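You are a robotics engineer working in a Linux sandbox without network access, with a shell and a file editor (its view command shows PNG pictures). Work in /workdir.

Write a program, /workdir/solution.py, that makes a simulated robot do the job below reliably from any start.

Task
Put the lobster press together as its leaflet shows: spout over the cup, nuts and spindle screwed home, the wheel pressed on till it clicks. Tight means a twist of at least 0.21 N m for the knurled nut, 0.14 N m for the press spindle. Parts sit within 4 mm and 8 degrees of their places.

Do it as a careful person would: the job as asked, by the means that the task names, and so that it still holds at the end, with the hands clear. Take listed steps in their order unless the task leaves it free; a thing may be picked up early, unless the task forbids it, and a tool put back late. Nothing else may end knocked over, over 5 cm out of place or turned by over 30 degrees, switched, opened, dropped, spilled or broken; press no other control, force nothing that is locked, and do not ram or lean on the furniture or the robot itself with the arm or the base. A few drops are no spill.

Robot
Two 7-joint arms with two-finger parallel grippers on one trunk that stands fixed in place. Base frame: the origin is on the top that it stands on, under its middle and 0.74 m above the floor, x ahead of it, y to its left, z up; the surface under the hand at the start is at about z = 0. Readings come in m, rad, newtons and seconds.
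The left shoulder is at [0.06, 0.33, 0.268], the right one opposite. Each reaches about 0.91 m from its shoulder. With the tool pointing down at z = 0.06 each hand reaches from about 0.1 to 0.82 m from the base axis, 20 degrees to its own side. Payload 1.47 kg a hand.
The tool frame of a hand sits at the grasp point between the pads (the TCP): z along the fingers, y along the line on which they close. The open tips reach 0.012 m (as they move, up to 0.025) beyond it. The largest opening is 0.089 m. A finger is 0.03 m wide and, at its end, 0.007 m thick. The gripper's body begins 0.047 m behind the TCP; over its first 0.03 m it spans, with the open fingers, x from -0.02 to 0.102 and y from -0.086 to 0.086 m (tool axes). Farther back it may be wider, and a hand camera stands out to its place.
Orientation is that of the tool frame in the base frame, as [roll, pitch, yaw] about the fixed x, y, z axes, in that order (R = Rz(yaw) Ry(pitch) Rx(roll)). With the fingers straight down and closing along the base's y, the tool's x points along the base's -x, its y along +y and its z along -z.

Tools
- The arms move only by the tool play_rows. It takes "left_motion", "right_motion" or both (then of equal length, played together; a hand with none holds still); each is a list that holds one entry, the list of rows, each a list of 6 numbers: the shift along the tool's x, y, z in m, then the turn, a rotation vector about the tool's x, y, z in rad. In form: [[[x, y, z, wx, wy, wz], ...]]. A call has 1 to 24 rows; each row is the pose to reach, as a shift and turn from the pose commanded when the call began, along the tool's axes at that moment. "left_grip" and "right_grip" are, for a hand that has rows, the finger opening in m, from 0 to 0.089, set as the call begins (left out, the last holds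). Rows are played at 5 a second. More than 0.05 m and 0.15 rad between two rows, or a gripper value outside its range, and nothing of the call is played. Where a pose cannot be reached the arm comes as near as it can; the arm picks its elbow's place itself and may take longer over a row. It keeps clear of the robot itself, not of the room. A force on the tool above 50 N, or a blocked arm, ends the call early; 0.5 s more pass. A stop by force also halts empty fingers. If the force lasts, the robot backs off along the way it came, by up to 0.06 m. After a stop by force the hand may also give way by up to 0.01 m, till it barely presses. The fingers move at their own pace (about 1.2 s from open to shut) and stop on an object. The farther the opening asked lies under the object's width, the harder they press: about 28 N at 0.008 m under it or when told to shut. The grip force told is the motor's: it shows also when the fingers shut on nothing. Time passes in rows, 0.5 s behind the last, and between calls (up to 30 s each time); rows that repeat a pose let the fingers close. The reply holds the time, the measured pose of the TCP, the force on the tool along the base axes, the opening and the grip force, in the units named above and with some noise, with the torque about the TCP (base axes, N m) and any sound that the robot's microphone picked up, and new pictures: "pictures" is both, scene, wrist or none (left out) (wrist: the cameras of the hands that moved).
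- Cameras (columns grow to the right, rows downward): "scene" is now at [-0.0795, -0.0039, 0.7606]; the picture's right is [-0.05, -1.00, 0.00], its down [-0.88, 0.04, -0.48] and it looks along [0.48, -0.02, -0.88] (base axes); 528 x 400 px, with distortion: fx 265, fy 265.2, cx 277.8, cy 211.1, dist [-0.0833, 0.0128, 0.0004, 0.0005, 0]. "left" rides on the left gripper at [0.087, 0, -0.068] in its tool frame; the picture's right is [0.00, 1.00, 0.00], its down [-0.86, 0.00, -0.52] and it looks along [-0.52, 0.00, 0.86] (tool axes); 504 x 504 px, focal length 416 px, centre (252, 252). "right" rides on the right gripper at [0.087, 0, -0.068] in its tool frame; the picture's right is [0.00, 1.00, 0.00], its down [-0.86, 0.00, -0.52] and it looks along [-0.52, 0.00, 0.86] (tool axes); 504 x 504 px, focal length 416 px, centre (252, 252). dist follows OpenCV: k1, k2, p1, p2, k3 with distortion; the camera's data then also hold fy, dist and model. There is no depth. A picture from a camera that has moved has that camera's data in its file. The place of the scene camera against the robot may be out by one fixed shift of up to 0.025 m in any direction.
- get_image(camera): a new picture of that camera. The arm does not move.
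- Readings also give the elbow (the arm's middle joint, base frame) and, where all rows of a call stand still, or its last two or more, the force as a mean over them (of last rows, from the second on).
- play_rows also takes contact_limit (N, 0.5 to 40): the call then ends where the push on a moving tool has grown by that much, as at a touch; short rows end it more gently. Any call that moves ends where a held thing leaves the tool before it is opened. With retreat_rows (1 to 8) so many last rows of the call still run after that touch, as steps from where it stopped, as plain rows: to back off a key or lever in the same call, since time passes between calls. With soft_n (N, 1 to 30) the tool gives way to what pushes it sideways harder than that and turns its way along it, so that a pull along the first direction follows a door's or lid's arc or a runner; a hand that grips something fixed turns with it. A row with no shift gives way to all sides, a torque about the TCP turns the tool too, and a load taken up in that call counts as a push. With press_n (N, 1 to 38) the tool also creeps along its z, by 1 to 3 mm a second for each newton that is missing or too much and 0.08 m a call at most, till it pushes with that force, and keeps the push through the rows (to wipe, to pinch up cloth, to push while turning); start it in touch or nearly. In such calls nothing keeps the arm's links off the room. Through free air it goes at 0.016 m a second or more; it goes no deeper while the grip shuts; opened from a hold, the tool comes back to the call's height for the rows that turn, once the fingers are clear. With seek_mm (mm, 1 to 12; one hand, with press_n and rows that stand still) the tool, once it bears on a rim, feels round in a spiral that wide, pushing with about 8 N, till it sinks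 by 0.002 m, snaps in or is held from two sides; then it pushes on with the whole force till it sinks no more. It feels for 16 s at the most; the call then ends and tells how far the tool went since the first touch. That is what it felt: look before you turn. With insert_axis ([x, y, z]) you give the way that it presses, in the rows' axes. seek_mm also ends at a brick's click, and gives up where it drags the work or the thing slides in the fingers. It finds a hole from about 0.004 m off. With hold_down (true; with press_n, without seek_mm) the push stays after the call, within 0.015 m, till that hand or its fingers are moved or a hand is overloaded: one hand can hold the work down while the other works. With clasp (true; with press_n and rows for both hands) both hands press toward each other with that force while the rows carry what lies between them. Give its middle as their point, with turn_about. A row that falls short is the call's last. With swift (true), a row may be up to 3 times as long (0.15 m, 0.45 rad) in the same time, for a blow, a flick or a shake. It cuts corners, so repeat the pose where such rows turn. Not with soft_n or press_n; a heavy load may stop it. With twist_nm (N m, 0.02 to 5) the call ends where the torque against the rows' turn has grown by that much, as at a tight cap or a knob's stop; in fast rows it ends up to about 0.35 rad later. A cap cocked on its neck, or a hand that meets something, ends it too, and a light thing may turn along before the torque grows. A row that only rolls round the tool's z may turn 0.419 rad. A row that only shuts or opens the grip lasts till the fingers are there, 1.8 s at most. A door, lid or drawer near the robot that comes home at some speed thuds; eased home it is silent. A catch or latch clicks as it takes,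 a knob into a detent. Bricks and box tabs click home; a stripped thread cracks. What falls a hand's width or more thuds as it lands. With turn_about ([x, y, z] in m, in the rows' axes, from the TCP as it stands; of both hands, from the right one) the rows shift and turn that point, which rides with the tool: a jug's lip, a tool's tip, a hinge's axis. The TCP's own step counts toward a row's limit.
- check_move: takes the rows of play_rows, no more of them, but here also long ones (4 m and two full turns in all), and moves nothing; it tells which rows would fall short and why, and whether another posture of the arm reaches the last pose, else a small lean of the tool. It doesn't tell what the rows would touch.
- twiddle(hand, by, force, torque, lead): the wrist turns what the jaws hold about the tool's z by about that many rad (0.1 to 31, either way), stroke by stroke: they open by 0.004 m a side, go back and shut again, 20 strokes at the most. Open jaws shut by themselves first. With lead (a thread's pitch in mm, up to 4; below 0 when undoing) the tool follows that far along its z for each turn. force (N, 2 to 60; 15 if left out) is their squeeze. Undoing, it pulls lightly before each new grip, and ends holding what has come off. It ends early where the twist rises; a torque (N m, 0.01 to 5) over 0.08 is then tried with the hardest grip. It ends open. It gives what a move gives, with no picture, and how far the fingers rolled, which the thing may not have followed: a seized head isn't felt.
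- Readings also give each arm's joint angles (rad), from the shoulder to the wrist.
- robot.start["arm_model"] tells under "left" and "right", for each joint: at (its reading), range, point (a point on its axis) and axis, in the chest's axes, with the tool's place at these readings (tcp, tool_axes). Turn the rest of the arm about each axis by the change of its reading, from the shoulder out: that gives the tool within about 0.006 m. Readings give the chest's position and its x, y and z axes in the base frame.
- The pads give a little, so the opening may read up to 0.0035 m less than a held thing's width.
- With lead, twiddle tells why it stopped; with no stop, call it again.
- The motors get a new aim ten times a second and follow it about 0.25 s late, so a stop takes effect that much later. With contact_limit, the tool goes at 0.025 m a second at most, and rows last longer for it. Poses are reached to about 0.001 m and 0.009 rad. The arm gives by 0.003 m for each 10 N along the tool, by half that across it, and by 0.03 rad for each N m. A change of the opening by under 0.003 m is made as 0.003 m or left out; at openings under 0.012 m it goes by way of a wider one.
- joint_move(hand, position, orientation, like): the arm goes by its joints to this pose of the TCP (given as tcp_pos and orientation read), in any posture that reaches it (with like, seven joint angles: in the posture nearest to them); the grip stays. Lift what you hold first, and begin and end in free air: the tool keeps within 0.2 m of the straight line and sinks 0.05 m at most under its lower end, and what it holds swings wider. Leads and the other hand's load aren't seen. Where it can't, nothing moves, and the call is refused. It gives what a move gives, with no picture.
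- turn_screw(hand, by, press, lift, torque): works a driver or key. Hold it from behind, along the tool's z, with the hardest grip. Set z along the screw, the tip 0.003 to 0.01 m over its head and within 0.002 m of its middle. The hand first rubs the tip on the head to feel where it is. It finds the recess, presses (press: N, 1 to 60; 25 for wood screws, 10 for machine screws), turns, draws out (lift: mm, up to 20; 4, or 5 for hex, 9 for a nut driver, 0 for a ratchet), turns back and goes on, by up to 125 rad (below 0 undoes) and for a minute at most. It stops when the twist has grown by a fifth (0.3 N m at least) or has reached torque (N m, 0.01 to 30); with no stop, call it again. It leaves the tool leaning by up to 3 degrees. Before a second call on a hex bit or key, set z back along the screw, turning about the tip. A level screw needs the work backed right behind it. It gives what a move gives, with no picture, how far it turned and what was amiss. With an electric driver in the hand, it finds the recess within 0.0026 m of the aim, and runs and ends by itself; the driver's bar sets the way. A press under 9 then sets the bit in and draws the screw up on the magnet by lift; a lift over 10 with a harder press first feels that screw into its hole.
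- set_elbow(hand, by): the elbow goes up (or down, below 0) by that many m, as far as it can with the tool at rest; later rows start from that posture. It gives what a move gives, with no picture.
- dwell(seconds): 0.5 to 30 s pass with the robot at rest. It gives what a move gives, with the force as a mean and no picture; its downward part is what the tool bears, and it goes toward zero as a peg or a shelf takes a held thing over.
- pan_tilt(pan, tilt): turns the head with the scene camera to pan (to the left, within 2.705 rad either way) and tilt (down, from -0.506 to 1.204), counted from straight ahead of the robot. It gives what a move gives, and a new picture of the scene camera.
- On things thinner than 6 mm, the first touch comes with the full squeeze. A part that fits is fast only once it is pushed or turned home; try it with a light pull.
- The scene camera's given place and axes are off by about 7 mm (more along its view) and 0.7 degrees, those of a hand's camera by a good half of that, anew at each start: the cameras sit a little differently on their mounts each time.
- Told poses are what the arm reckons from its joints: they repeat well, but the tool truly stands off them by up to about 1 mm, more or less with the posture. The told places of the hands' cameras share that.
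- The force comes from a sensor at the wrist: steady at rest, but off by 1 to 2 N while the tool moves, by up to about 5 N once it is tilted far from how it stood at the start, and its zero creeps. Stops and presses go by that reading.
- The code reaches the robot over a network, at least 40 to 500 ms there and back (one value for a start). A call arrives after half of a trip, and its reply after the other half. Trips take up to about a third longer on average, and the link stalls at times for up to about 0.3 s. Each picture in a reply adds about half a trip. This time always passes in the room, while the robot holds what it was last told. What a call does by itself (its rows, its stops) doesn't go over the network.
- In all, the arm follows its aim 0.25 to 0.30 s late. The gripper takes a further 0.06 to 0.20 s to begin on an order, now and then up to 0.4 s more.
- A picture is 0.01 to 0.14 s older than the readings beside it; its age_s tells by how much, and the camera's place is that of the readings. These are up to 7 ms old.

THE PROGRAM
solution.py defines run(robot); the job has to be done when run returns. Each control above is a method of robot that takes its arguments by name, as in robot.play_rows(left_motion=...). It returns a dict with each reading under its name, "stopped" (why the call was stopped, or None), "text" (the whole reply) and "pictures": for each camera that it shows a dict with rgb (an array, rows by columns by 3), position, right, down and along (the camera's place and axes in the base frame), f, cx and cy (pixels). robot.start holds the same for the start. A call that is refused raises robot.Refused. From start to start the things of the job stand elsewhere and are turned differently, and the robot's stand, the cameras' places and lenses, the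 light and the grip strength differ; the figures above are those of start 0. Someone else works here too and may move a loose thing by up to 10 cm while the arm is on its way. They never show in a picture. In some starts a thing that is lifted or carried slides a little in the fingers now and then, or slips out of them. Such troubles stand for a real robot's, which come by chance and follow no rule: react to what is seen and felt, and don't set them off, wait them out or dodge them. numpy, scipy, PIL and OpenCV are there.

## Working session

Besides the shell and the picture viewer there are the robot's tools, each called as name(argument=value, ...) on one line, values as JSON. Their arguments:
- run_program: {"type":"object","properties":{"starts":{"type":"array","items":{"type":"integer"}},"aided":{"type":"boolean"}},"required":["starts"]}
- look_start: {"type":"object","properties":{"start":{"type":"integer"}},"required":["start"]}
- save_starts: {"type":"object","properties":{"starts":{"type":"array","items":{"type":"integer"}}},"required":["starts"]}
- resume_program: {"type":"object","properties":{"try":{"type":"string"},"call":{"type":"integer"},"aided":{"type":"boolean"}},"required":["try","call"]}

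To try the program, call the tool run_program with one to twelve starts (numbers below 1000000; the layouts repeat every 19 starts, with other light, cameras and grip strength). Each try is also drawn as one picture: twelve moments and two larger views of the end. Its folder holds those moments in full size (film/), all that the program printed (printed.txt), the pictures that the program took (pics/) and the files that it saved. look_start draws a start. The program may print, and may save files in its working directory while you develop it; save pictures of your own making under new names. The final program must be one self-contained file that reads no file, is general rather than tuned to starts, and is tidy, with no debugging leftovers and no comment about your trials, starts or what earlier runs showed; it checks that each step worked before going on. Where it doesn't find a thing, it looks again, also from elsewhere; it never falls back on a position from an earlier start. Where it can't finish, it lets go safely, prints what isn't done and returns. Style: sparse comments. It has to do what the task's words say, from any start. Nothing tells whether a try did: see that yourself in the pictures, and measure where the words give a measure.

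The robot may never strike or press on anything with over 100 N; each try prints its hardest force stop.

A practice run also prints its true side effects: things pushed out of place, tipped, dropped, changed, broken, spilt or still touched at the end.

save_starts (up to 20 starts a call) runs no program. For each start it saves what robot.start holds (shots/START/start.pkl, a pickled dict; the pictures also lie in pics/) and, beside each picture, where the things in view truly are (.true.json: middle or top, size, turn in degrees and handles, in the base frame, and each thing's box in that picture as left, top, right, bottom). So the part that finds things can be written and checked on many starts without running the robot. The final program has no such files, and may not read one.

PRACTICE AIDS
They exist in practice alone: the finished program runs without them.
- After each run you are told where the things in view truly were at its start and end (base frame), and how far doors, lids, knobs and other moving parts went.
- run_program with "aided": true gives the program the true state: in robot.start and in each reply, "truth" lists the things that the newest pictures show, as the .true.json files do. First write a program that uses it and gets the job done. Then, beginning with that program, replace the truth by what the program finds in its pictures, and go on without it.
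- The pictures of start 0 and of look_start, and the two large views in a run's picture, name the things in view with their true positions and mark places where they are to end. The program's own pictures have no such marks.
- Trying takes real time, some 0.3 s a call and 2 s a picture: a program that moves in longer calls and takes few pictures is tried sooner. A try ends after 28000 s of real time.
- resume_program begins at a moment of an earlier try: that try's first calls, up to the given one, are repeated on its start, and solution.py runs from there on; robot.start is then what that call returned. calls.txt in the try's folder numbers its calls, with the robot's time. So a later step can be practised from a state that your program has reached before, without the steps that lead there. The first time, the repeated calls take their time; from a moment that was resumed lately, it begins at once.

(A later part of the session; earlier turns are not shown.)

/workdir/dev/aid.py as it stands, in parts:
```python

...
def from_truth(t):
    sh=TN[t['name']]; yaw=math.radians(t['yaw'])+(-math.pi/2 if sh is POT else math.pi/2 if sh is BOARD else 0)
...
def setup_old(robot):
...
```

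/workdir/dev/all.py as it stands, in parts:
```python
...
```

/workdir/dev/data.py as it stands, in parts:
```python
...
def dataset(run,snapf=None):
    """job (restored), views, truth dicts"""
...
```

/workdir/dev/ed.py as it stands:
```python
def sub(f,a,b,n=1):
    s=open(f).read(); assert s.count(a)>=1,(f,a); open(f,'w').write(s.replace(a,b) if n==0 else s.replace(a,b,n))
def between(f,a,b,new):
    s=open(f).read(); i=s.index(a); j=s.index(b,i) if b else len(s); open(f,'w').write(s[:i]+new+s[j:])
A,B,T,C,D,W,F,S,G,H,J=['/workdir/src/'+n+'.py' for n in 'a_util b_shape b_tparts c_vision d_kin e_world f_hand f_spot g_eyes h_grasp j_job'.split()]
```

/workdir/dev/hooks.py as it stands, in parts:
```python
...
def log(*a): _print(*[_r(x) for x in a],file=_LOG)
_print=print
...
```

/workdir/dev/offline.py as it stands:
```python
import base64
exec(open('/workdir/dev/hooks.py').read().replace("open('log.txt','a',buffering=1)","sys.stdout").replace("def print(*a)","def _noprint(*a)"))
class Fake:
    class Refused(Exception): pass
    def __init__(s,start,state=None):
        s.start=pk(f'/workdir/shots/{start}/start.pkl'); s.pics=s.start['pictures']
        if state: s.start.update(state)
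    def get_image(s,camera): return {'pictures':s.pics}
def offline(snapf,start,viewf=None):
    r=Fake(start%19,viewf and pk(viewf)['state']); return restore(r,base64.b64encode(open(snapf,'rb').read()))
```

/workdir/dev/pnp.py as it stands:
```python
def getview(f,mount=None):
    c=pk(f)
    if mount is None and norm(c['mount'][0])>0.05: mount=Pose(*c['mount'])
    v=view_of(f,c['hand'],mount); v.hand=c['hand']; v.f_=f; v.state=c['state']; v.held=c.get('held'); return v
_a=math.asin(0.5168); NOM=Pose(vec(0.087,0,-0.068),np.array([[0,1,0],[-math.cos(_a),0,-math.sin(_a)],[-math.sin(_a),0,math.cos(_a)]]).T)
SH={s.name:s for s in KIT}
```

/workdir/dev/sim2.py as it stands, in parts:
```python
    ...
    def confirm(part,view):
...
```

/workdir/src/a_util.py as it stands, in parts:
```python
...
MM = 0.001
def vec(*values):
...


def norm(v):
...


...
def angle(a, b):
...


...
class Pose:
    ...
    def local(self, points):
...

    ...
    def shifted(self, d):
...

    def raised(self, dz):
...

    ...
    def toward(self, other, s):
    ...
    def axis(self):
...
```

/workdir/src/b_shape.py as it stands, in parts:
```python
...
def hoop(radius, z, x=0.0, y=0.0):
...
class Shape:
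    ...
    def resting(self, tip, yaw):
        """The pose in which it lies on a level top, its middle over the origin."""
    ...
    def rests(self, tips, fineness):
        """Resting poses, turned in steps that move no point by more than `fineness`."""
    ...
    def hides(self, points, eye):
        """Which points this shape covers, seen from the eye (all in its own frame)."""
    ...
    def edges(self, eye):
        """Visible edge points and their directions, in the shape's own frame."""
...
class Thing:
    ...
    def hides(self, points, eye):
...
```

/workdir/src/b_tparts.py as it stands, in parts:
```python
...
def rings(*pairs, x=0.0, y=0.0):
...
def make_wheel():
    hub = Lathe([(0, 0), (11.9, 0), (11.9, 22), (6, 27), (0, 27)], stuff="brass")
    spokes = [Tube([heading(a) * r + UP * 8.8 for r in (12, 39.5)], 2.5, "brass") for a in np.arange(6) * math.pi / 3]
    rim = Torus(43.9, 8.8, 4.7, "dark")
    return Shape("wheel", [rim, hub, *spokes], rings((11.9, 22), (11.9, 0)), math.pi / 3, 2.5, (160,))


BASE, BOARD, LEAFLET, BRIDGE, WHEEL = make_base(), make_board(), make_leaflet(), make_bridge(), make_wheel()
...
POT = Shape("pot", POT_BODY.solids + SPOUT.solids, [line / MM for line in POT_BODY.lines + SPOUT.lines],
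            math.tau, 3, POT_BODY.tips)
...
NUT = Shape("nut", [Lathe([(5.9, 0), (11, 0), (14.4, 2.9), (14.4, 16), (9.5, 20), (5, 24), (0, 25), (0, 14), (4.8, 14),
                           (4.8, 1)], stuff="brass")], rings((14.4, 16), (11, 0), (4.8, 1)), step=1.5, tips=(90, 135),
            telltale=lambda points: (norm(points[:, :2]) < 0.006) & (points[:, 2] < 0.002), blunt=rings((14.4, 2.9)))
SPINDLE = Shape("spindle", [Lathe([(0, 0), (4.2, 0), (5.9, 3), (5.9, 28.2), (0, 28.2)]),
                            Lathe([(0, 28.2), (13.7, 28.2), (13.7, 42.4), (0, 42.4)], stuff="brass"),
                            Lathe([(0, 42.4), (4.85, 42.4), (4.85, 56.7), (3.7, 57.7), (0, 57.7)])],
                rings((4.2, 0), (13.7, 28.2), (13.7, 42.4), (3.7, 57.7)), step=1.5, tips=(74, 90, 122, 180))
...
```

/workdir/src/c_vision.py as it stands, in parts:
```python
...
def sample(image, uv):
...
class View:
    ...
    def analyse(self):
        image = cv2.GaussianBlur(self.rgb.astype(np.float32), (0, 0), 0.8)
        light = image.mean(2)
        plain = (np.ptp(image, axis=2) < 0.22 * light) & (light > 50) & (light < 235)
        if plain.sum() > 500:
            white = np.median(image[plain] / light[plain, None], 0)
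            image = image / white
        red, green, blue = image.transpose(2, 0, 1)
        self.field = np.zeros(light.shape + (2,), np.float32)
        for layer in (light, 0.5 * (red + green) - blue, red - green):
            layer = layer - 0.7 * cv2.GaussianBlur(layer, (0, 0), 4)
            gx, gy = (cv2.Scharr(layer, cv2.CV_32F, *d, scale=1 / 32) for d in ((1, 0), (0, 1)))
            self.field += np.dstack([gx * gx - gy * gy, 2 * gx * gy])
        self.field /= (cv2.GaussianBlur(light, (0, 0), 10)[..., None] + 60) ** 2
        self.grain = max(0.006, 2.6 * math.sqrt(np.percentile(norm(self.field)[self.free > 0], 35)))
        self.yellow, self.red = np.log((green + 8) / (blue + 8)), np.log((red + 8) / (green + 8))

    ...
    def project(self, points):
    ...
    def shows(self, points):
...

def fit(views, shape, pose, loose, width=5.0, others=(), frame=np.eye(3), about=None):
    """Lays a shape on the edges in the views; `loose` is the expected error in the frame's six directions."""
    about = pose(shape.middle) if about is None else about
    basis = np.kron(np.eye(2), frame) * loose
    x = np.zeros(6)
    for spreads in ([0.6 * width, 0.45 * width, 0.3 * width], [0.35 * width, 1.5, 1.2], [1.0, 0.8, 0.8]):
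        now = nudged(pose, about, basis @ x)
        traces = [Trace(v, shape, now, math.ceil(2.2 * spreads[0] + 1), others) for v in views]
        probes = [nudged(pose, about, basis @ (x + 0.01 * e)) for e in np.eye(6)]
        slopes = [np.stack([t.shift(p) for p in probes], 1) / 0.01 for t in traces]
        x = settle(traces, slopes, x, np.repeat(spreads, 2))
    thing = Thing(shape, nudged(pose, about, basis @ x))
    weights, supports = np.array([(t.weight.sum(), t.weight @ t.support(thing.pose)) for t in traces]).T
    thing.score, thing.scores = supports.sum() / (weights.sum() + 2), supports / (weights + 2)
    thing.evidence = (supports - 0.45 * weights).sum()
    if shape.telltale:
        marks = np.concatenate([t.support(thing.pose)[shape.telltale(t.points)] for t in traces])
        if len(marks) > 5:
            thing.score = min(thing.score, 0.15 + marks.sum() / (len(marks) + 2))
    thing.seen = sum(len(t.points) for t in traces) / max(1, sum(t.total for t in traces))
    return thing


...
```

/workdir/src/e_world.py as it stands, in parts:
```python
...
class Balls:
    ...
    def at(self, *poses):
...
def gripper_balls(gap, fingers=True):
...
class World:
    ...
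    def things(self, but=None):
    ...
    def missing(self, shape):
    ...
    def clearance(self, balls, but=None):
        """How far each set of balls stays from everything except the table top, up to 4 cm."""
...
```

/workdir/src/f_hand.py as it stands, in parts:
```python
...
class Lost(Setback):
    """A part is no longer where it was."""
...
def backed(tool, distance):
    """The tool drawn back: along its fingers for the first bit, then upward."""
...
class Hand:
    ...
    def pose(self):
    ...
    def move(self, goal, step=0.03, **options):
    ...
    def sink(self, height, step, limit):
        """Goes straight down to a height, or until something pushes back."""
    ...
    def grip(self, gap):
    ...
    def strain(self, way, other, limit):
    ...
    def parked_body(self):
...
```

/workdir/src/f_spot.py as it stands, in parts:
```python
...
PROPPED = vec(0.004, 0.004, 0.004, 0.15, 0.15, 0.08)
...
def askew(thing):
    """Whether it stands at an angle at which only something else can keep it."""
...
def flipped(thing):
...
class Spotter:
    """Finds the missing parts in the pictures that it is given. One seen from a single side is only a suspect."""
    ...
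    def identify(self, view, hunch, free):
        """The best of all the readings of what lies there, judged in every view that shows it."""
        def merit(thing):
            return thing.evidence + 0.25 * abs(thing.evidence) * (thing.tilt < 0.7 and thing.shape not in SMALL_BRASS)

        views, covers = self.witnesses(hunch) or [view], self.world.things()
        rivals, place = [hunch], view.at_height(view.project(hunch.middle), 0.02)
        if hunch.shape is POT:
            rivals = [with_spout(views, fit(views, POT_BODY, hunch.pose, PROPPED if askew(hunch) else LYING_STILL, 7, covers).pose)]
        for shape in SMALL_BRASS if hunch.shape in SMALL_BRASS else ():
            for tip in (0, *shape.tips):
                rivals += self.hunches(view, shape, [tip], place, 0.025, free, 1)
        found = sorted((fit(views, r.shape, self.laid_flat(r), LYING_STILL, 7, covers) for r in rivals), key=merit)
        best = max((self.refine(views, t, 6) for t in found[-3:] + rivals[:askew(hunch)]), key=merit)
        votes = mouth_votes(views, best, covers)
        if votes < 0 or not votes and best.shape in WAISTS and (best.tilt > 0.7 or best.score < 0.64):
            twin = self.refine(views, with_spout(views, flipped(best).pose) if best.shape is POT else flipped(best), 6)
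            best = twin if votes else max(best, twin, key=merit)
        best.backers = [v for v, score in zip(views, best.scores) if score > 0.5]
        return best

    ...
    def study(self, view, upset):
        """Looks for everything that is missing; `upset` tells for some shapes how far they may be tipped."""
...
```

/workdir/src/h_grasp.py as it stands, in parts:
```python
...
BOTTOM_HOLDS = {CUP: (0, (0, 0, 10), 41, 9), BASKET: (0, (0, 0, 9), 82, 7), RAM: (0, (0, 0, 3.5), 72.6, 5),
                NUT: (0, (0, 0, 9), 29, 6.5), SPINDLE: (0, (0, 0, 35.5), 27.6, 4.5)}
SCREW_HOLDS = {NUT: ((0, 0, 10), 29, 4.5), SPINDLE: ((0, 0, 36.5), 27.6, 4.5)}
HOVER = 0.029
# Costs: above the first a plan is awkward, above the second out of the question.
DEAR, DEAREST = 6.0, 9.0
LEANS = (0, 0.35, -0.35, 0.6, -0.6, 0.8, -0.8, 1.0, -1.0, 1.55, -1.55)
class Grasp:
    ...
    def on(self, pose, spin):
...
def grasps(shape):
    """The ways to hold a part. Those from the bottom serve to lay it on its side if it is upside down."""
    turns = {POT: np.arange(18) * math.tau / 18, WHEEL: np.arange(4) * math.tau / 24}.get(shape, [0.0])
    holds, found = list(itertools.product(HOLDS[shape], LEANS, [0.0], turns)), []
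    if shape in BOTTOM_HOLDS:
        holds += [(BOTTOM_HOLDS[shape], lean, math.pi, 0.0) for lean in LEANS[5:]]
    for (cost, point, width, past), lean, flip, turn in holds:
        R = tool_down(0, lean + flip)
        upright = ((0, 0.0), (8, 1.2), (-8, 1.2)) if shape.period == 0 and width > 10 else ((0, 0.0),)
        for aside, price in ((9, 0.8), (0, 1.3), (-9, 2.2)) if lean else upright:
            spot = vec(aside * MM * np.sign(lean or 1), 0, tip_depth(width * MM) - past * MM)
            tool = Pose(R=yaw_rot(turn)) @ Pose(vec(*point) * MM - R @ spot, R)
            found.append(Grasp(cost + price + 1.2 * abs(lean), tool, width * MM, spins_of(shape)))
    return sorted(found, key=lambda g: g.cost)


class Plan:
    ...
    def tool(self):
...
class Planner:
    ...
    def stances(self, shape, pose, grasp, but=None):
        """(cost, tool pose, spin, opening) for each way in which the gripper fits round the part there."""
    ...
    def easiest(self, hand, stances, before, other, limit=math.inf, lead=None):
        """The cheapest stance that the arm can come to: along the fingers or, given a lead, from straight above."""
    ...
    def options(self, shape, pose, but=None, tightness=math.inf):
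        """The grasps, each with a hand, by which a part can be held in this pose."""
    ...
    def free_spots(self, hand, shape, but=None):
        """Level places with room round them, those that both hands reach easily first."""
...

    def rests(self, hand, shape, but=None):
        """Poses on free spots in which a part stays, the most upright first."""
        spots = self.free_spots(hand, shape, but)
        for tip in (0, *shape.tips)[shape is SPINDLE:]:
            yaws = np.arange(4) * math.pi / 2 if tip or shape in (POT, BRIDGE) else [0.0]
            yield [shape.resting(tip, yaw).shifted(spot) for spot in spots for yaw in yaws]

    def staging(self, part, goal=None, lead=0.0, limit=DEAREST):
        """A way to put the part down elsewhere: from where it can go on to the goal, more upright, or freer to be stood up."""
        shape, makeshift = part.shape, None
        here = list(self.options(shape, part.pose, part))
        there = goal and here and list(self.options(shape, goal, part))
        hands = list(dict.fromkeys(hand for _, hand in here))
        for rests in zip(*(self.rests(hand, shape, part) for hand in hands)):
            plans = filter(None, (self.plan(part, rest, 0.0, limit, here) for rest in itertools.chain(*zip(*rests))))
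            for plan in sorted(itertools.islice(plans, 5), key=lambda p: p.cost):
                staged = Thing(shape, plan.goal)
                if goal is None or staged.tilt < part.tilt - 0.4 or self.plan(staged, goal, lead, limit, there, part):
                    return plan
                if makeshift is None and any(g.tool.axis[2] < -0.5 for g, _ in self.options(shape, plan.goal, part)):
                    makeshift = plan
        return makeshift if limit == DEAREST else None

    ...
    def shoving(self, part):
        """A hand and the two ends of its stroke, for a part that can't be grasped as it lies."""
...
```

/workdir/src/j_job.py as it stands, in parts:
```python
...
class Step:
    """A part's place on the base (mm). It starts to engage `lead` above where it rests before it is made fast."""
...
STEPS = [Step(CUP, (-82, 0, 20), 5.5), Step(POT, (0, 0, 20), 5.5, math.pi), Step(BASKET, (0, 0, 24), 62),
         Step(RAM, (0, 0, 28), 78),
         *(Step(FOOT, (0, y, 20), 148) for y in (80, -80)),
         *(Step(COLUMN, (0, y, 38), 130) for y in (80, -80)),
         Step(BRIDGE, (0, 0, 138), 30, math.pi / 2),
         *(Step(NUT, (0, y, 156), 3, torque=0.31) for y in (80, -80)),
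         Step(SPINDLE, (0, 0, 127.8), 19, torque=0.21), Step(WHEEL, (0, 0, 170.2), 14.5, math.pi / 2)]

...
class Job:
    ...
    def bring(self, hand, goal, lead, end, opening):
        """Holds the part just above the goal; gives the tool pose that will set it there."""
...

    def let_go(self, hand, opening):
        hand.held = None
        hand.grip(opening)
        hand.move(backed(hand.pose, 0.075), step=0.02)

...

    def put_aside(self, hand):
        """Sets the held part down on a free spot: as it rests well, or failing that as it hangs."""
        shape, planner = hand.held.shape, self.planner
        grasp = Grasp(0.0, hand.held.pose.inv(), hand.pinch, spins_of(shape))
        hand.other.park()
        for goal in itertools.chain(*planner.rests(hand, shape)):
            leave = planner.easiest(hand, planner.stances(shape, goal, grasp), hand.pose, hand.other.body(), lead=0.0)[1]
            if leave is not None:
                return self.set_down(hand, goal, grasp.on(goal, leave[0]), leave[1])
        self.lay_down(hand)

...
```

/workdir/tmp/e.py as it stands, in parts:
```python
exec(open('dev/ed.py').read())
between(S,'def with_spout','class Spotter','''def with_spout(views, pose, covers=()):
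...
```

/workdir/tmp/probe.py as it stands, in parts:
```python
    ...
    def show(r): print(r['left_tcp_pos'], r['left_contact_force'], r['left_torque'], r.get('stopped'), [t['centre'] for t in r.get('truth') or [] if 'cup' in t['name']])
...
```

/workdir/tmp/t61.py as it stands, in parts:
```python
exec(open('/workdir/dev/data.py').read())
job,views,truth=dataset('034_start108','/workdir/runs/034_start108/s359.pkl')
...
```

View /workdir/tmp/show.png

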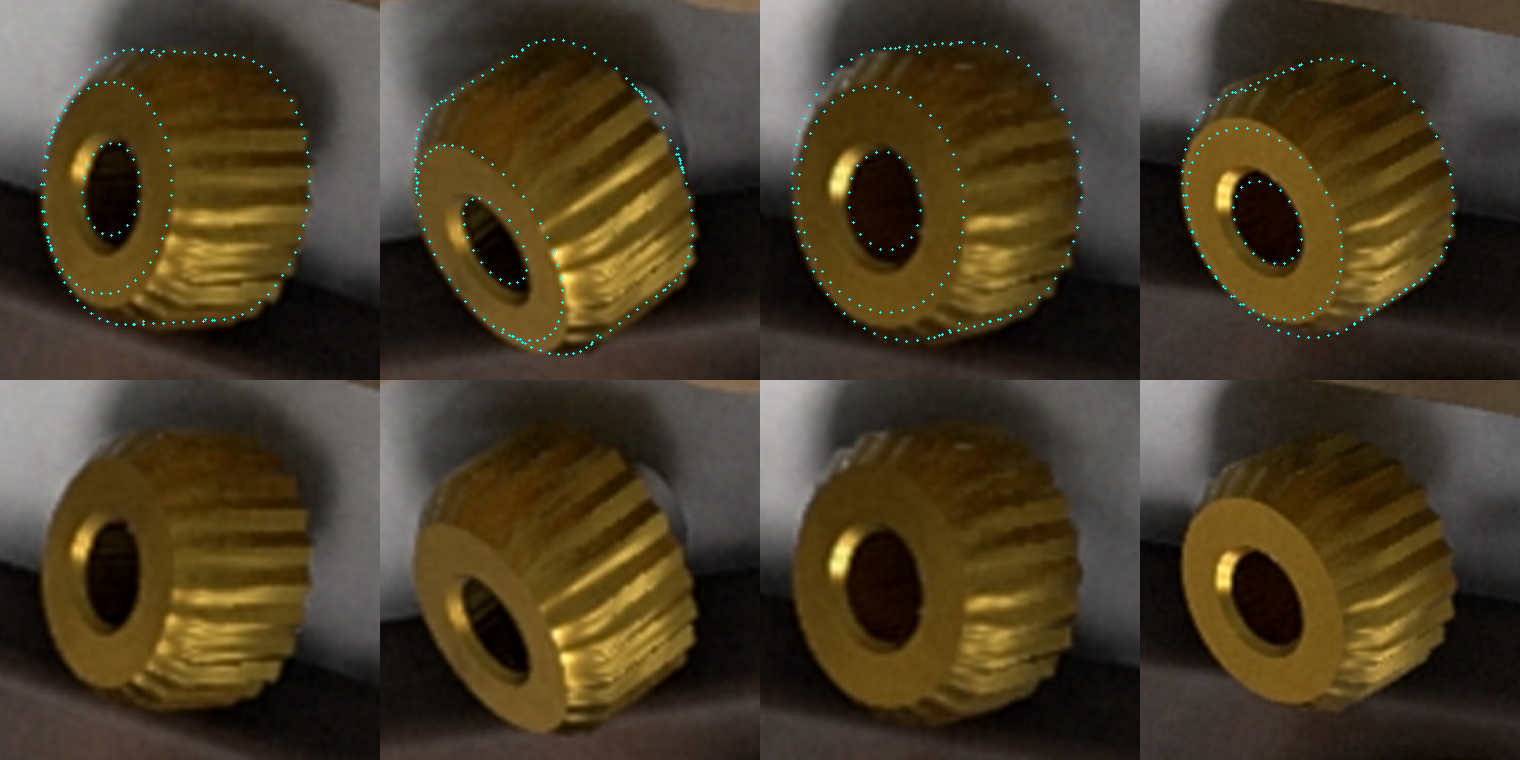

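```bash
cd /workdir && cat > tmp/t62.py <<'E'
exec(open('/workdir/dev/data.py').read())
job,views,truth=dataset('034_start104','/workdir/runs/034_start104/s415.pkl')
V={v.n:v for v in views}; w=job.world
w.loose=[]
c=vec(0.495,-0.239,0)
ns=[72,73,75,77,79,81]; vs=[V[n] for n in ns]
f=max((fit(vs,WHEEL,WHEEL.resting(180,a).shifted(c),PROPPED,6,w.things()) for a in np.arange(6)*0.18),key=lambda t:t.evidence); _print(f.pose.axis,f.middle,f.score,f.scores,f.evidence)
g=fit(vs,WHEEL,flipped(f).pose,PROPPED,6,w.things()); _print(g.pose.axis,g.middle,g.score,g.scores,g.evidence)
def crop(v,t,draw=True):
    uv=v.project(t.middle); s=int(0.032*v.f/norm(t.middle-v.pose.p)); k=380/(2*s)
    M=np.array([[k,0,-(uv[0]-s)*k],[0,k,-(uv[1]-s)*k]]); im=cv2.warpAffine(v.rgb,M,(380,380),flags=cv2.INTER_CUBIC)[...,::-1].copy()
    if draw:
        for q in v.project(t.pose(np.vstack([t.shape.edges(t.pose.local(v.pose.p))[0],hoop(5.5,0)[::8]*MM]))): cv2.circle(im,tuple(int(x) for x in M@[*q,1]),1,(255,255,0),-1)
    return im
cv2.imwrite('tmp/show.png',np.vstack([np.hstack([crop(v,f) for v in vs[:4]]),np.hstack([crop(v,f,False) for v in vs[:4]])]))
E
python tmp/t62.py
```

```text
[-0.00116092 -0.00529627 -0.9999853 ] [ 0.49473624 -0.23872185  0.01433515] 0.7731865343466945 [0.79472102 0.74274692 0.75384813 0.7914961  0.75094822 0.78400876] 706.7162729214282
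[-0.00267032  0.00222954  0.99999395] [ 0.49472234 -0.23867521  0.02351598] 0.7191988050211314 [0.75343242 0.68211597 0.71291884 0.74527253 0.69345779 0.70527673] 585.5634832284636
```

View /workdir/tmp/show.png

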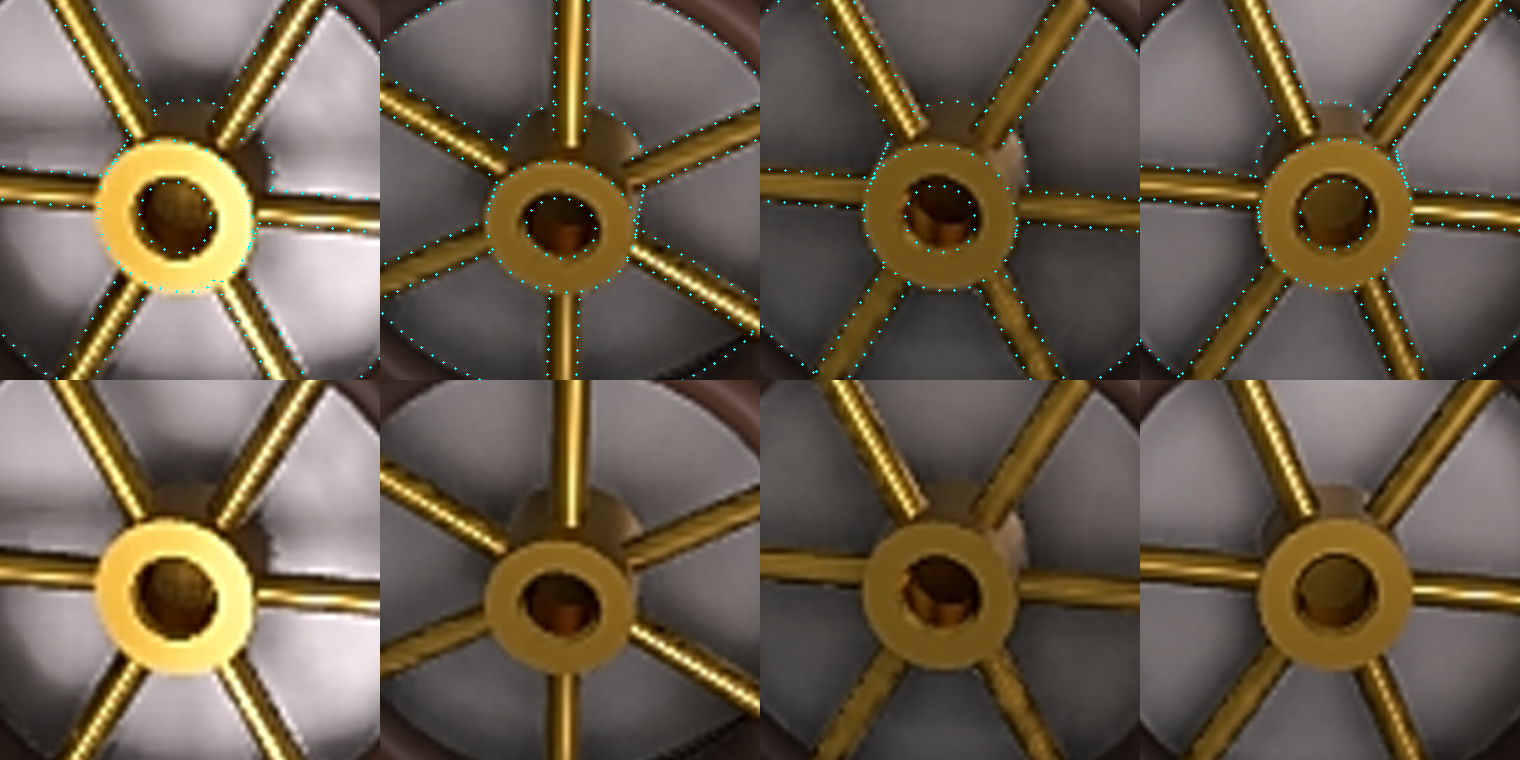

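```bash
cd /workdir && python - <<'E'
exec(open('dev/ed.py').read())
sub(T,'''rings((11.9, 22), (11.9, 0)), math.pi / 3, 2.5, (160,))''','''rings((11.9, 22), (11.9, 0), (5.9, 0)), math.pi / 3, 2.5, (160, 180))''')
sub(C,'''        light = image.mean(2)
''','''        self.light = light = image.mean(2)
''')
sub(C,'''def fit(views, shape,''','''def dark_bore(view, pose, others):
    """Above zero if a bore shows darker than the bottom face round it, below zero if it should but doesn't."""
    points = pose(np.vstack([hoop(r, 0)[::10] for r in (3.2, 8.6)]) * MM)
    hidden = angle(-pose.axis, view.pose.p - pose.p) > 1.15 or not view.shows(points).all()
    if hidden or any(other.hides(points, view.pose.p).any() for other in others):
        return 0.0
    bore, face = np.median(sample(view.light, view.project(points).reshape(2, -1, 2)), 1)
    return np.clip(math.log((face + 8) / (bore + 8)), 0, 0.9) - 0.35


def fit(views, shape,''')
sub(C,'''    if shape.telltale:
''','''    if shape in (NUT, WHEEL):
        thing.evidence += 0.25 * weights @ [dark_bore(view, thing.pose, others) for view in views]
    if shape.telltale:
''')
sub(S,'''(best.tilt > 0.7 or best.score < 0.64):''','''(best.tilt > 0.7 or best.score < 0.64 or best.shape is WHEEL):''')
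sub(H,'''                NUT: (0, (0, 0, 9), 29, 6.5), SPINDLE: (0, (0, 0, 35.5), 27.6, 4.5)}
''','''                NUT: (0, (0, 0, 9), 29, 6.5), SPINDLE: (0, (0, 0, 35.5), 27.6, 4.5), WHEEL: (0, (0, 0, 2), 23.8, 2.8)}
# Let go at one of these tips (degrees), a part falls right side up.
TOPPLING = {WHEEL: (58, 70)}
''')
sub(H,'''        holds += [(BOTTOM_HOLDS[shape], lean, math.pi, 0.0) for lean in LEANS[5:]]''','''        holds += itertools.product([BOTTOM_HOLDS[shape]], LEANS[5:], [math.pi], turns)''')
sub(H,'''        for tip in (0, *shape.tips)[shape is SPINDLE:]:''','''        for tip in (0, *TOPPLING.get(shape, ()), *shape.tips)[shape is SPINDLE:]:''')
E
cat > tmp/t63.py <<'E'
exec(open('/workdir/dev/data.py').read())
job,views,truth=dataset('034_start104','/workdir/runs/034_start104/s415.pkl')
V={v.n:v for v in views}; w=job.world
w.loose=[]
sp=Spotter(w); t0=time.time()
for n in (72,73):
    sp.views.append(V[n]); sp.study(V[n],{WHEEL:WHEEL.tips})
_print([(t.shape.name,t.middle,t.tilt,t.score,t.evidence) for t in w.loose],time.time()-t0)
part=w.loose[0]; pl=job.planner
for g in grasps(WHEEL):
    if g.tool.axis[2]>-0.1:
        st=pl.stances(WHEEL,part.pose,g,part); free=WHEEL.resting(180,0).shifted(vec(0.3,-0.42,0)); st2=pl.stances(WHEEL,free,g,part)
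        if st or st2: _print(round(g.cost,2),np.round(g.tool.axis,2),np.round(g.tool.R[:,1],2),len(st),len(st2),[round(s[0],2) for s in st2][:2])
t0=time.time(); p=pl.staging(part,w.base.pose@STEPS[-1].rest,STEPS[-1].lead); _print(p and (p.cost,p.hand.name,p.goal.p,Thing(WHEEL,p.goal).tilt,p.tool.axis,p.grasp.on(p.goal,p.end_spin).axis),time.time()-t0)
E
python tmp/t63.py; python tmp/t60.py | sed 's/np.float64//g'
```

```text
[('wheel', array([ 0.4947906 , -0.23864159,  0.01436109]), 3.1412411620195053, np.float64(0.7754912109441008), np.float64(347.1081529684618))] 5.314484357833862
1.76 [-0.72  0.    0.7 ] [0. 1. 0.] 1 4 [np.float64(0.35), np.float64(0.35)]
1.76 [0.72 0.   0.7 ] [0. 1. 0.] 1 4 [np.float64(0.35), 0.0]
2.0 [0.84 0.   0.54] [0. 1. 0.] 1 4 [np.float64(0.35), 0.0]
None 10.538215637207031
[62, 63] (0, (0.49), (5.4), [-0.0, 0.0, 1.0]) (31, (0.7), (26.6), [-0.2, -0.5, 0.9]) (43, (0.71), (28.6), [-0.4, -0.6, 0.7]) (90, (0.57), (14.5), [0.0, -1.0, 0.0]) (134, (0.68), (50.3), [-0.6, 0.3, -0.7])
[64] (0, (0.41), (-2.6), [-0.0, 0.0, 1.0]) (33, (0.63), (16.3), [-0.0, -0.6, 0.8]) (40, (0.61), (14.4), [-0.2, -0.6, 0.8]) (90, (0.52), (8.7), [0.0, -1.0, 0.0]) (134, (0.66), (48.5), [-0.6, 0.3, -0.7])
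[65] (0, (0.39), (-5.8), [-0.0, -0.0, 1.0]) (25, (0.57), (13.0), [-0.4, -0.1, 0.9]) (56, (0.57), (11.2), [0.0, -0.8, 0.6]) (90, (0.53), (9.2), [0.1, -1.0, -0.0]) (134, (0.65), (48.2), [-0.7, 0.3, -0.7])
[66] (0, (0.42), (-2.2), [-0.0, -0.0, 1.0]) (28, (0.55), (11.3), [-0.4, -0.2, 0.9]) (41, (0.55), (11.1), [-0.3, -0.6, 0.8]) (90, (0.64), (22.9), [-0.8, -0.6, 0.0]) (134, (0.65), (47.6), [-0.7, 0.3, -0.7])
[74] (0, (0.34), (-11.8), [0.0, -0.0, 1.0]) (38, (0.49), (4.7), [-0.4, -0.5, 0.8]) (44, (0.53), (9.8), [-0.5, -0.5, 0.7]) (90, (0.51), (6.7), [0.1, -1.0, 0.0]) (134, (0.67), (50.9), [-0.7, 0.3, -0.7])
[87] (0, (0.45), (0.6), [-0.0, -0.0, 1.0]) (35, (0.7), (21.5), [0.2, -0.5, 0.8]) (41, (0.7), (22.6), [0.2, -0.6, 0.8]) (90, (0.4), (-4.4), [0.5, -0.9, 0.0]) (134, (0.5), (27.7), [-0.6, 0.3, -0.7])
[88] (0, (0.31), (-16.2), [0.0, 0.0, 1.0]) (41, (0.52), (8.1), [0.1, -0.6, 0.8]) (57, (0.63), (15.5), [0.3, -0.8, 0.5]) (90, (0.47), (2.8), [-0.5, -0.9, 0.0]) (134, (0.61), (46.7), [-0.7, 0.3, -0.7])
[101] (0, (0.29), (-16.6), [0.0, -0.0, 1.0]) (37, (0.48), (4.1), [-0.3, -0.5, 0.8]) (48, (0.52), (8.1), [-0.4, -0.6, 0.7]) (90, (0.43), (-1.7), [-0.4, -0.9, 0.0]) (134, (0.62), (44.3), [-0.7, 0.3, -0.7])
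[64, 65, 66] (0, (0.4), (-15.9), [-0.0, -0.0, 1.0]) (41, (0.52), (17.1), [-0.1, -0.6, 0.8]) (50, (0.53), (20.9), [0.0, -0.8, 0.6]) (90, (0.52), (22.3), [0.1, -1.0, 0.0]) (134, (0.67), (149.7), [-0.7, 0.3, -0.7])
```

```bash
cd /workdir && cat > tmp/t64.py <<'E'
exec(open('/workdir/dev/data.py').read())
job,more=offline('/workdir/runs/034_start104/s415.pkl',104); w=job.world; pl=job.planner
w.loose=[]
for place in ((0.495,-0.239,0),(0.3,-0.42,0),(0.25,0.3,0)):
  for tip in (180,160):
    part=Thing(WHEEL,WHEEL.resting(tip,0.3).shifted(vec(*place))); w.loose=[part]
    here=list(pl.options(WHEEL,part.pose,part)); _print(place,tip,[(round(g.cost,2),np.round(g.tool.axis,2).tolist(),h.name) for g,h in here])
    for g,h in here[:3]:
        sp=pl.free_spots(h,WHEEL,part); out=[]
        for t in (58,70,78):
            st=[pl.stances(WHEEL,WHEEL.resting(t,y).shifted(sp[0]),g,part) for y in np.arange(4)*math.pi/2]
            out.append((t,[len(s) for s in st],[round(pl.easiest(h,s,h.pose,h.other.parked_body(),lead=0.0)[0],1) for s in st]))
        _print('  ',sp[0],out)
    t0=time.time(); p=pl.staging(part,w.base.pose@STEPS[-1].rest,STEPS[-1].lead); _print(' =>',p and (p.cost,p.hand.name,p.goal.p,Thing(WHEEL,p.goal).tilt,p.tool.axis,p.grasp.on(p.goal,p.end_spin).axis),time.time()-t0)
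E
python tmp/t64.py | sed 's/np.float64//g'
```

```text
(0.495, -0.239, 0) 180 [(1.76, [-0.72, 0.0, 0.7], 'left'), (1.76, [-0.72, 0.0, 0.7], 'right'), (1.76, [0.72, 0.0, 0.7], 'left'), (1.76, [0.72, 0.0, 0.7], 'right'), (2.0, [0.84, 0.0, 0.54], 'left'), (2.0, [0.84, 0.0, 0.54], 'right')]
   [0.43 0.36 0.  ] [(58, [0, 0, 0, 0], [inf, inf, inf, inf]), (70, [0, 0, 0, 0], [inf, inf, inf, inf]), (78, [2, 2, 0, 0], [inf, (4.8), inf, inf])]
   [ 0.43 -0.34  0.  ] [(58, [0, 0, 0, 0], [inf, inf, inf, inf]), (70, [0, 0, 0, 0], [inf, inf, inf, inf]), (78, [1, 2, 0, 0], [inf, inf, inf, inf])]
   [0.43 0.36 0.  ] [(58, [0, 0, 0, 0], [inf, inf, inf, inf]), (70, [0, 0, 0, 0], [inf, inf, inf, inf]), (78, [0, 0, 0, 0], [inf, inf, inf, inf])]
 => ((5.231940702323037), 'right', array([ 0.30268585, -0.26      ,  0.05051272]), 1.2217304763960306, array([ 0.80388794,  0.24867168, -0.54030231]), array([-0.75696022,  0.42073549, -0.49999286])) 2.669442653656006
(0.495, -0.239, 0) 160 [(1.76, [-0.72, 0.0, 0.7], 'right'), (1.76, [0.72, 0.0, 0.7], 'right'), (2.0, [-0.84, 0.0, 0.54], 'right'), (2.0, [0.84, 0.0, 0.54], 'right')]
   [ 0.43 -0.34  0.  ] [(58, [0, 0, 0, 0], [inf, inf, inf, inf]), (70, [0, 0, 0, 0], [inf, inf, inf, inf]), (78, [1, 2, 0, 0], [inf, inf, inf, inf])]
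   [ 0.43 -0.34  0.  ] [(58, [0, 0, 0, 0], [inf, inf, inf, inf]), (70, [0, 0, 0, 0], [inf, inf, inf, inf]), (78, [0, 0, 0, 0], [inf, inf, inf, inf])]
   [ 0.43 -0.34  0.  ] [(58, [0, 0, 0, 0], [inf, inf, inf, inf]), (70, [1, 2, 0, 0], [inf, inf, inf, inf]), (78, [1, 2, 0, 0], [(1.0), (4.6), inf, inf])]
 => ((2.2246181321979184), 'right', array([ 0.29      , -0.24731415,  0.05051272]), 1.2217304763960306, array([ 0.25418597,  0.60199727, -0.75696022]), array([-0.42073549, -0.75696022, -0.49999286])) 2.7625231742858887
(0.3, -0.42, 0) 180 [(1.76, [-0.72, 0.0, 0.7], 'left'), (1.76, [-0.72, 0.0, 0.7], 'right'), (1.76, [0.72, 0.0, 0.7], 'left'), (1.76, [0.72, 0.0, 0.7], 'right'), (2.0, [0.84, 0.0, 0.54], 'left'), (2.0, [0.84, 0.0, 0.54], 'right')]
   [0.43 0.36 0.  ] [(58, [0, 0, 0, 0], [inf, inf, inf, inf]), (70, [0, 0, 0, 0], [inf, inf, inf, inf]), (78, [2, 2, 0, 0], [inf, (4.8), inf, inf])]
   [ 0.43 -0.34  0.  ] [(58, [0, 0, 0, 0], [inf, inf, inf, inf]), (70, [0, 0, 0, 0], [inf, inf, inf, inf]), (78, [1, 2, 0, 0], [inf, inf, inf, inf])]
   [0.43 0.36 0.  ] [(58, [0, 0, 0, 0], [inf, inf, inf, inf]), (70, [0, 0, 0, 0], [inf, inf, inf, inf]), (78, [0, 0, 0, 0], [inf, inf, inf, inf])]
 => ((3.703296026441496), 'right', array([ 0.30268585, -0.26      ,  0.05051272]), 1.2217304763960306, array([-0.80388794, -0.24867168, -0.54030231]), array([-0.75696022,  0.42073549, -0.49999286])) 2.6137967109680176
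(0.3, -0.42, 0) 160 [(1.76, [-0.72, 0.0, 0.7], 'right'), (1.76, [0.72, 0.0, 0.7], 'left'), (1.76, [0.72, 0.0, 0.7], 'right'), (2.0, [0.84, 0.0, 0.54], 'right')]
   [ 0.43 -0.34  0.  ] [(58, [0, 0, 0, 0], [inf, inf, inf, inf]), (70, [0, 0, 0, 0], [inf, inf, inf, inf]), (78, [1, 2, 0, 0], [inf, inf, inf, inf])]
   [0.43 0.36 0.  ] [(58, [0, 0, 0, 0], [inf, inf, inf, inf]), (70, [0, 0, 0, 0], [inf, inf, inf, inf]), (78, [0, 0, 0, 0], [inf, inf, inf, inf])]
   [ 0.43 -0.34  0.  ] [(58, [0, 0, 0, 0], [inf, inf, inf, inf]), (70, [0, 0, 0, 0], [inf, inf, inf, inf]), (78, [0, 0, 0, 0], [inf, inf, inf, inf])]
 => ((3.5996505304329895), 'right', array([ 0.30268585, -0.26      ,  0.05051272]), 1.2217304763960306, array([-0.74927749, -0.42521239, -0.50771809]), array([-0.75696022,  0.42073549, -0.49999286])) 2.475130796432495
(0.25, 0.3, 0) 180 [(1.76, [-0.72, 0.0, 0.7], 'left'), (1.76, [0.72, 0.0, 0.7], 'left'), (2.0, [0.84, 0.0, 0.54], 'left'), (2.0, [0.84, 0.0, 0.54], 'right')]
   [0.43 0.36 0.  ] [(58, [0, 0, 0, 0], [inf, inf, inf, inf]), (70, [0, 0, 0, 0], [inf, inf, inf, inf]), (78, [2, 2, 0, 0], [inf, (4.8), inf, inf])]
   [0.43 0.36 0.  ] [(58, [0, 0, 0, 0], [inf, inf, inf, inf]), (70, [0, 0, 0, 0], [inf, inf, inf, inf]), (78, [0, 0, 0, 0], [inf, inf, inf, inf])]
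   [0.43 0.36 0.  ] [(58, [0, 0, 0, 0], [inf, inf, inf, inf]), (70, [0, 0, 0, 0], [inf, inf, inf, inf]), (78, [2, 2, 1, 0], [inf, (2.2), inf, inf])]
 => ((4.85167793861746), 'right', array([ 0.30268585, -0.26      ,  0.05051272]), 1.2217304763960306, array([-0.61729996,  0.57185153, -0.54030231]), array([-0.75696022,  0.42073549, -0.49999286])) 2.868598461151123
(0.25, 0.3, 0) 160 [(1.76, [-0.72, 0.0, 0.7], 'left'), (1.76, [-0.72, 0.0, 0.7], 'right'), (1.76, [0.72, 0.0, 0.7], 'left'), (1.76, [0.72, 0.0, 0.7], 'right'), (2.0, [-0.84, 0.0, 0.54], 'left'), (2.0, [-0.84, 0.0, 0.54], 'right'), (2.0, [0.84, 0.0, 0.54], 'left'), (2.0, [0.84, 0.0, 0.54], 'right')]
   [0.43 0.36 0.  ] [(58, [0, 0, 0, 0], [inf, inf, inf, inf]), (70, [0, 0, 0, 0], [inf, inf, inf, inf]), (78, [2, 2, 0, 0], [inf, (4.8), inf, inf])]
   [ 0.43 -0.34  0.  ] [(58, [0, 0, 0, 0], [inf, inf, inf, inf]), (70, [0, 0, 0, 0], [inf, inf, inf, inf]), (78, [1, 2, 0, 0], [inf, inf, inf, inf])]
   [0.43 0.36 0.  ] [(58, [0, 0, 0, 0], [inf, inf, inf, inf]), (70, [0, 0, 0, 0], [inf, inf, inf, inf]), (78, [0, 0, 0, 0], [inf, inf, inf, inf])]
 => ((2.7365561048484053), 'left', array([0.35      , 0.31268585, 0.04251272]), 1.2217304763960306, array([-0.54970196,  0.35332559, -0.75696022]), array([-0.42073549, -0.75696022, -0.49999286])) 4.185956239700317
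```

```bash
cd /workdir && python - <<'E'
exec(open('dev/ed.py').read())
sub(T,'''for a in np.arange(6) * math.pi / 3]''','''for a in np.radians(range(30, 360, 60))]''')
sub(J,'''Step(WHEEL, (0, 0, 170.2), 14.5, math.pi / 2)]''','''Step(WHEEL, (0, 0, 170.2), 14.5)]''')
between(H,'    def rests(self, hand','    def staging(','''    def rests(self, hand, shape, but=None):
        """Poses on free spots in which a part stays or from which it topples, the most upright first."""
        spots, toppling = self.free_spots(hand, shape, but), TOPPLING.get(shape, ())
        for tip in (0, *toppling, *shape.tips)[shape is SPINDLE:]:
            count = 8 if tip in toppling else 4 if tip or shape in (POT, BRIDGE) else 1
            poses = [shape.resting(tip, math.tau * i / count) for i in range(count)]
            ahead = 0.027 * (tip in toppling) * vec(1, 1, 0)
            yield [pose.shifted(spot + ahead * pose.axis) for spot in spots for pose in poses]

    def can_draw_back(self, plan):
        end = plan.grasp.on(plan.goal, plan.end_spin)
        back = end.shifted(-DRAW * end.axis)
        way = [end.raised(HOVER), end, end.toward(back, 0.5), back, backed(back, 0.075)]
        roomy = self.world.clearance(gripper_balls(plan.release).at(*way), plan.part).min() > 0.008
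        return roomy and plan.hand.strain(way, plan.hand.other.parked_body(), 3.5) < 3.5

''')
sub(H,'''            for plan in sorted(itertools.islice(plans, 5), key=lambda p: p.cost):
''','''            plans = (p for p in plans if not askew(Thing(shape, p.goal)) or self.can_draw_back(p))
            for plan in sorted(itertools.islice(plans, 5), key=lambda p: p.cost):
''')
sub(H,'''HOVER = 0.029
''','''HOVER, DRAW = 0.029, 0.08
''')
between(J,'    def let_go(','    def put_aside(','''    def let_go(self, hand, opening, toppling=False):
        hand.held = None
        hand.grip(opening)
        if toppling:
            hand.move(hand.pose.shifted(-DRAW * hand.pose.axis), step=0.005)
        hand.move(backed(hand.pose, 0.075), step=0.02)

    def set_down(self, hand, goal, end, opening):
        part = Thing(hand.held.shape, goal)
        end = self.bring(hand, goal, 0.0, end, opening)
        hand.sink(end.p[2] - 0.006, 0.002, 4)
        self.let_go(hand, opening, askew(part))
        if askew(part):
            self.lost.append(Lost(part.shape, part.middle, "was left to topple"))
        else:
            self.world.loose.append(part)

''')
E
sed -i 's/for t in (58,70,78)/for t in (58,70)/' tmp/t64.py; python tmp/t64.py | sed 's/np.float64//g' | grep -v "^   "
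cat > tmp/t65.py <<'E'
exec(open('/workdir/dev/data.py').read())
job,views,truth=dataset('034_start108','/workdir/runs/034_start108/s359.pkl')
V={v.n:v for v in views}; w=job.world; pl=job.planner
for ns in ([62,63],[67,68,69,70,71,72],[82,83,84],[89,90],[92,93,94],[97,98],[102,103,104]):
    w.loose=[t for t in w.loose if t.shape is not NUT]
    sp=Spotter(w); t0=time.time()
    for n in ns:
        sp.views.append(V[n]); sp.study(V[n],{NUT:NUT.tips})
        if not w.missing(NUT): break
    _print(n,[(t.shape.name,np.round(t.middle,4),np.round(t.pose.axis,2),round(t.score,2),round(t.evidence)) for t in w.loose if t.shape is NUT],time.time()-t0)
part=next(t for t in w.loose if t.shape is NUT)
for n in (64,65,66,73,74,85,86,87,88,91,95,96,99,100,101,105):
    p=copy.copy(part); p.close_views=[]; _print(job.eyes.confirm(p,V[n]))
_print([(round(g.cost,2),np.round(g.tool.axis,2).tolist(),h.name) for g,h in pl.options(NUT,part.pose,part)])
t0=time.time(); s=pl.shoving(part); _print(s and (s[0].name,s[1].p,s[2].p,s[1].R),time.time()-t0)
E
python tmp/t65.py | sed 's/np.float64//g'
```

```text
(0.495, -0.239, 0) 180 [(1.76, [-0.62, -0.36, 0.7], 'right'), (1.76, [0.62, 0.36, 0.7], 'right'), (2.0, [0.73, 0.42, 0.54], 'right')]
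 => ((2.3658850917850875), 'right', array([ 0.43897025, -0.34897025,  0.04251272]), 1.2217304763960306, array([ 0.48750484,  0.52624974, -0.69670671]), array([ 0.63642466, -0.63642466, -0.4358065 ])) 3.515986919403076
(0.495, -0.239, 0) 160 [(1.76, [-0.62, -0.36, 0.7], 'left'), (1.76, [-0.62, -0.36, 0.7], 'right'), (1.76, [0.62, 0.36, 0.7], 'left'), (1.76, [0.62, 0.36, 0.7], 'right'), (2.0, [-0.73, -0.42, 0.54], 'right'), (2.0, [0.73, 0.42, 0.54], 'right')]
 => ((2.248334882008181), 'right', array([0.41809542, 0.46809542, 0.03641012]), 1.0122909661567112, array([ 0.63396035,  0.41651906, -0.6516181 ]), array([ 0.63930516,  0.63930516, -0.42729127])) 3.7760250568389893
(0.3, -0.42, 0) 180 [(1.76, [-0.62, -0.36, 0.7], 'left'), (1.76, [-0.62, -0.36, 0.7], 'right'), (1.76, [0.62, 0.36, 0.7], 'left'), (1.76, [0.62, 0.36, 0.7], 'right'), (2.0, [0.73, 0.42, 0.54], 'left'), (2.0, [0.73, 0.42, 0.54], 'right')]
 => ((2.466942921131844), 'right', array([0.41897025, 0.46897025, 0.04251272]), 1.2217304763960306, array([-0.48750484, -0.52624974, -0.69670671]), array([ 0.63642466,  0.63642466, -0.4358065 ])) 5.657698631286621
(0.3, -0.42, 0) 160 [(1.76, [-0.62, -0.36, 0.7], 'right'), (1.76, [0.62, 0.36, 0.7], 'left'), (1.76, [0.62, 0.36, 0.7], 'right'), (2.0, [-0.73, -0.42, 0.54], 'right'), (2.0, [0.73, 0.42, 0.54], 'right')]
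 => ((2.6770608983191315), 'right', array([0.41809542, 0.46809542, 0.03641012]), 1.0122909661567112, array([-0.7584144 , -0.01419292, -0.6516181 ]), array([ 0.63930516,  0.63930516, -0.42729127])) 3.5777640342712402
(0.25, 0.3, 0) 180 [(1.76, [-0.62, -0.36, 0.7], 'left'), (1.76, [-0.62, -0.36, 0.7], 'right'), (1.76, [0.62, 0.36, 0.7], 'left'), (1.76, [0.62, 0.36, 0.7], 'right'), (2.0, [0.73, 0.42, 0.54], 'left')]
 => ((2.1925479208255068), 'left', array([ 0.43897025, -0.34897025,  0.04251272]), 1.2217304763960306, array([-0.48750484, -0.52624974, -0.69670671]), array([ 0.63642466, -0.63642466, -0.4358065 ])) 8.22085452079773
(0.25, 0.3, 0) 160 [(1.76, [-0.62, -0.36, 0.7], 'left'), (1.76, [0.62, 0.36, 0.7], 'left'), (2.0, [-0.73, -0.42, 0.54], 'left'), (2.0, [0.73, 0.42, 0.54], 'left')]
 => ((2.739986854562112), 'left', array([0.41      , 0.47144865, 0.03641012]), 1.0122909661567112, array([-0.7584144 , -0.01419292, -0.6516181 ]), array([ 3.66974315e-16,  9.04114027e-01, -4.27291266e-01])) 2.8322315216064453
63 [('nut', array([ 0.4144, -0.0197,  0.0128]), array([-0.68,  0.21, -0.71]), (0.73), 58)] 2.561985492706299
70 [('nut', array([ 0.4147, -0.0195,  0.0125]), array([-0.68,  0.21, -0.71]), (0.74), 59)] 4.403336524963379
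84 [('nut', array([ 0.4147, -0.0199,  0.0124]), array([-0.68,  0.2 , -0.71]), (0.74), 68)] 2.7244720458984375
90 [('nut', array([ 0.4144, -0.0195,  0.013 ]), array([-0.67,  0.24, -0.71]), (0.67), 55)] 2.3817191123962402
94 [('nut', array([ 0.4149, -0.0193,  0.0123]), array([-0.67,  0.24, -0.71]), (0.74), 68)] 4.546329498291016
98 [('nut', array([ 0.4144, -0.0197,  0.0126]), array([-0.67,  0.21, -0.71]), (0.69), 56)] 2.3714897632598877
104 [('nut', array([ 0.4146, -0.0196,  0.013 ]), array([-0.67,  0.21, -0.71]), (0.78), 81)] 4.535757780075073
   confirm [-0.5, -2.2, 2.6] 0.721 [0.7205] 2.357 1.0 64
True
   confirm [-0.2, -1.8, 2.2] 0.709 [0.7087] 2.341 0.994 65
True
   confirm [-0.3, -2.1, 1.8] 0.716 [0.7158] 2.348 1.0 66
True
   confirm [-0.1, -3.0, 2.7] 0.711 [0.7111] 2.353 1.0 73
True
   confirm [-0.2, -2.3, 0.5] 0.705 [0.7051] 2.342 0.987 74
True
   confirm [-0.5, -1.6, 2.3] 0.746 [0.7459] 2.356 1.0 85
True
   confirm [1.7, -3.1, 4.7] 0.596 [0.596] 2.375 1.0 86
True
   confirm [0.7, -2.5, 3.6] 0.603 [0.6032] 2.386 1.0 87
True
   confirm [0.7, -3.0, 1.3] 0.648 [0.6482] 2.318 0.993 88
True
   confirm [0.4, -2.0, 2.6] 0.588 [0.5877] 2.375 0.994 91
True
   confirm [0.0, -2.2, 2.4] 0.71 [0.7098] 2.339 1.0 95
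True
   confirm [-0.2, -2.6, 0.4] 0.691 [0.6907] 2.338 0.975 96
True
   confirm [1.0, -3.3, 4.3] 0.575 [0.5751] 2.366 1.0 99
True
   confirm [0.1, -2.2, 2.2] 0.679 [0.679] 2.335 1.0 100
True
   confirm [-0.0, -2.5, 0.4] 0.656 [0.656] 2.338 0.981 101
True
   confirm [1.1, -2.9, 4.1] 0.606 [0.6064] 2.376 1.0 105
True
[]
None 0.9011096954345703
```

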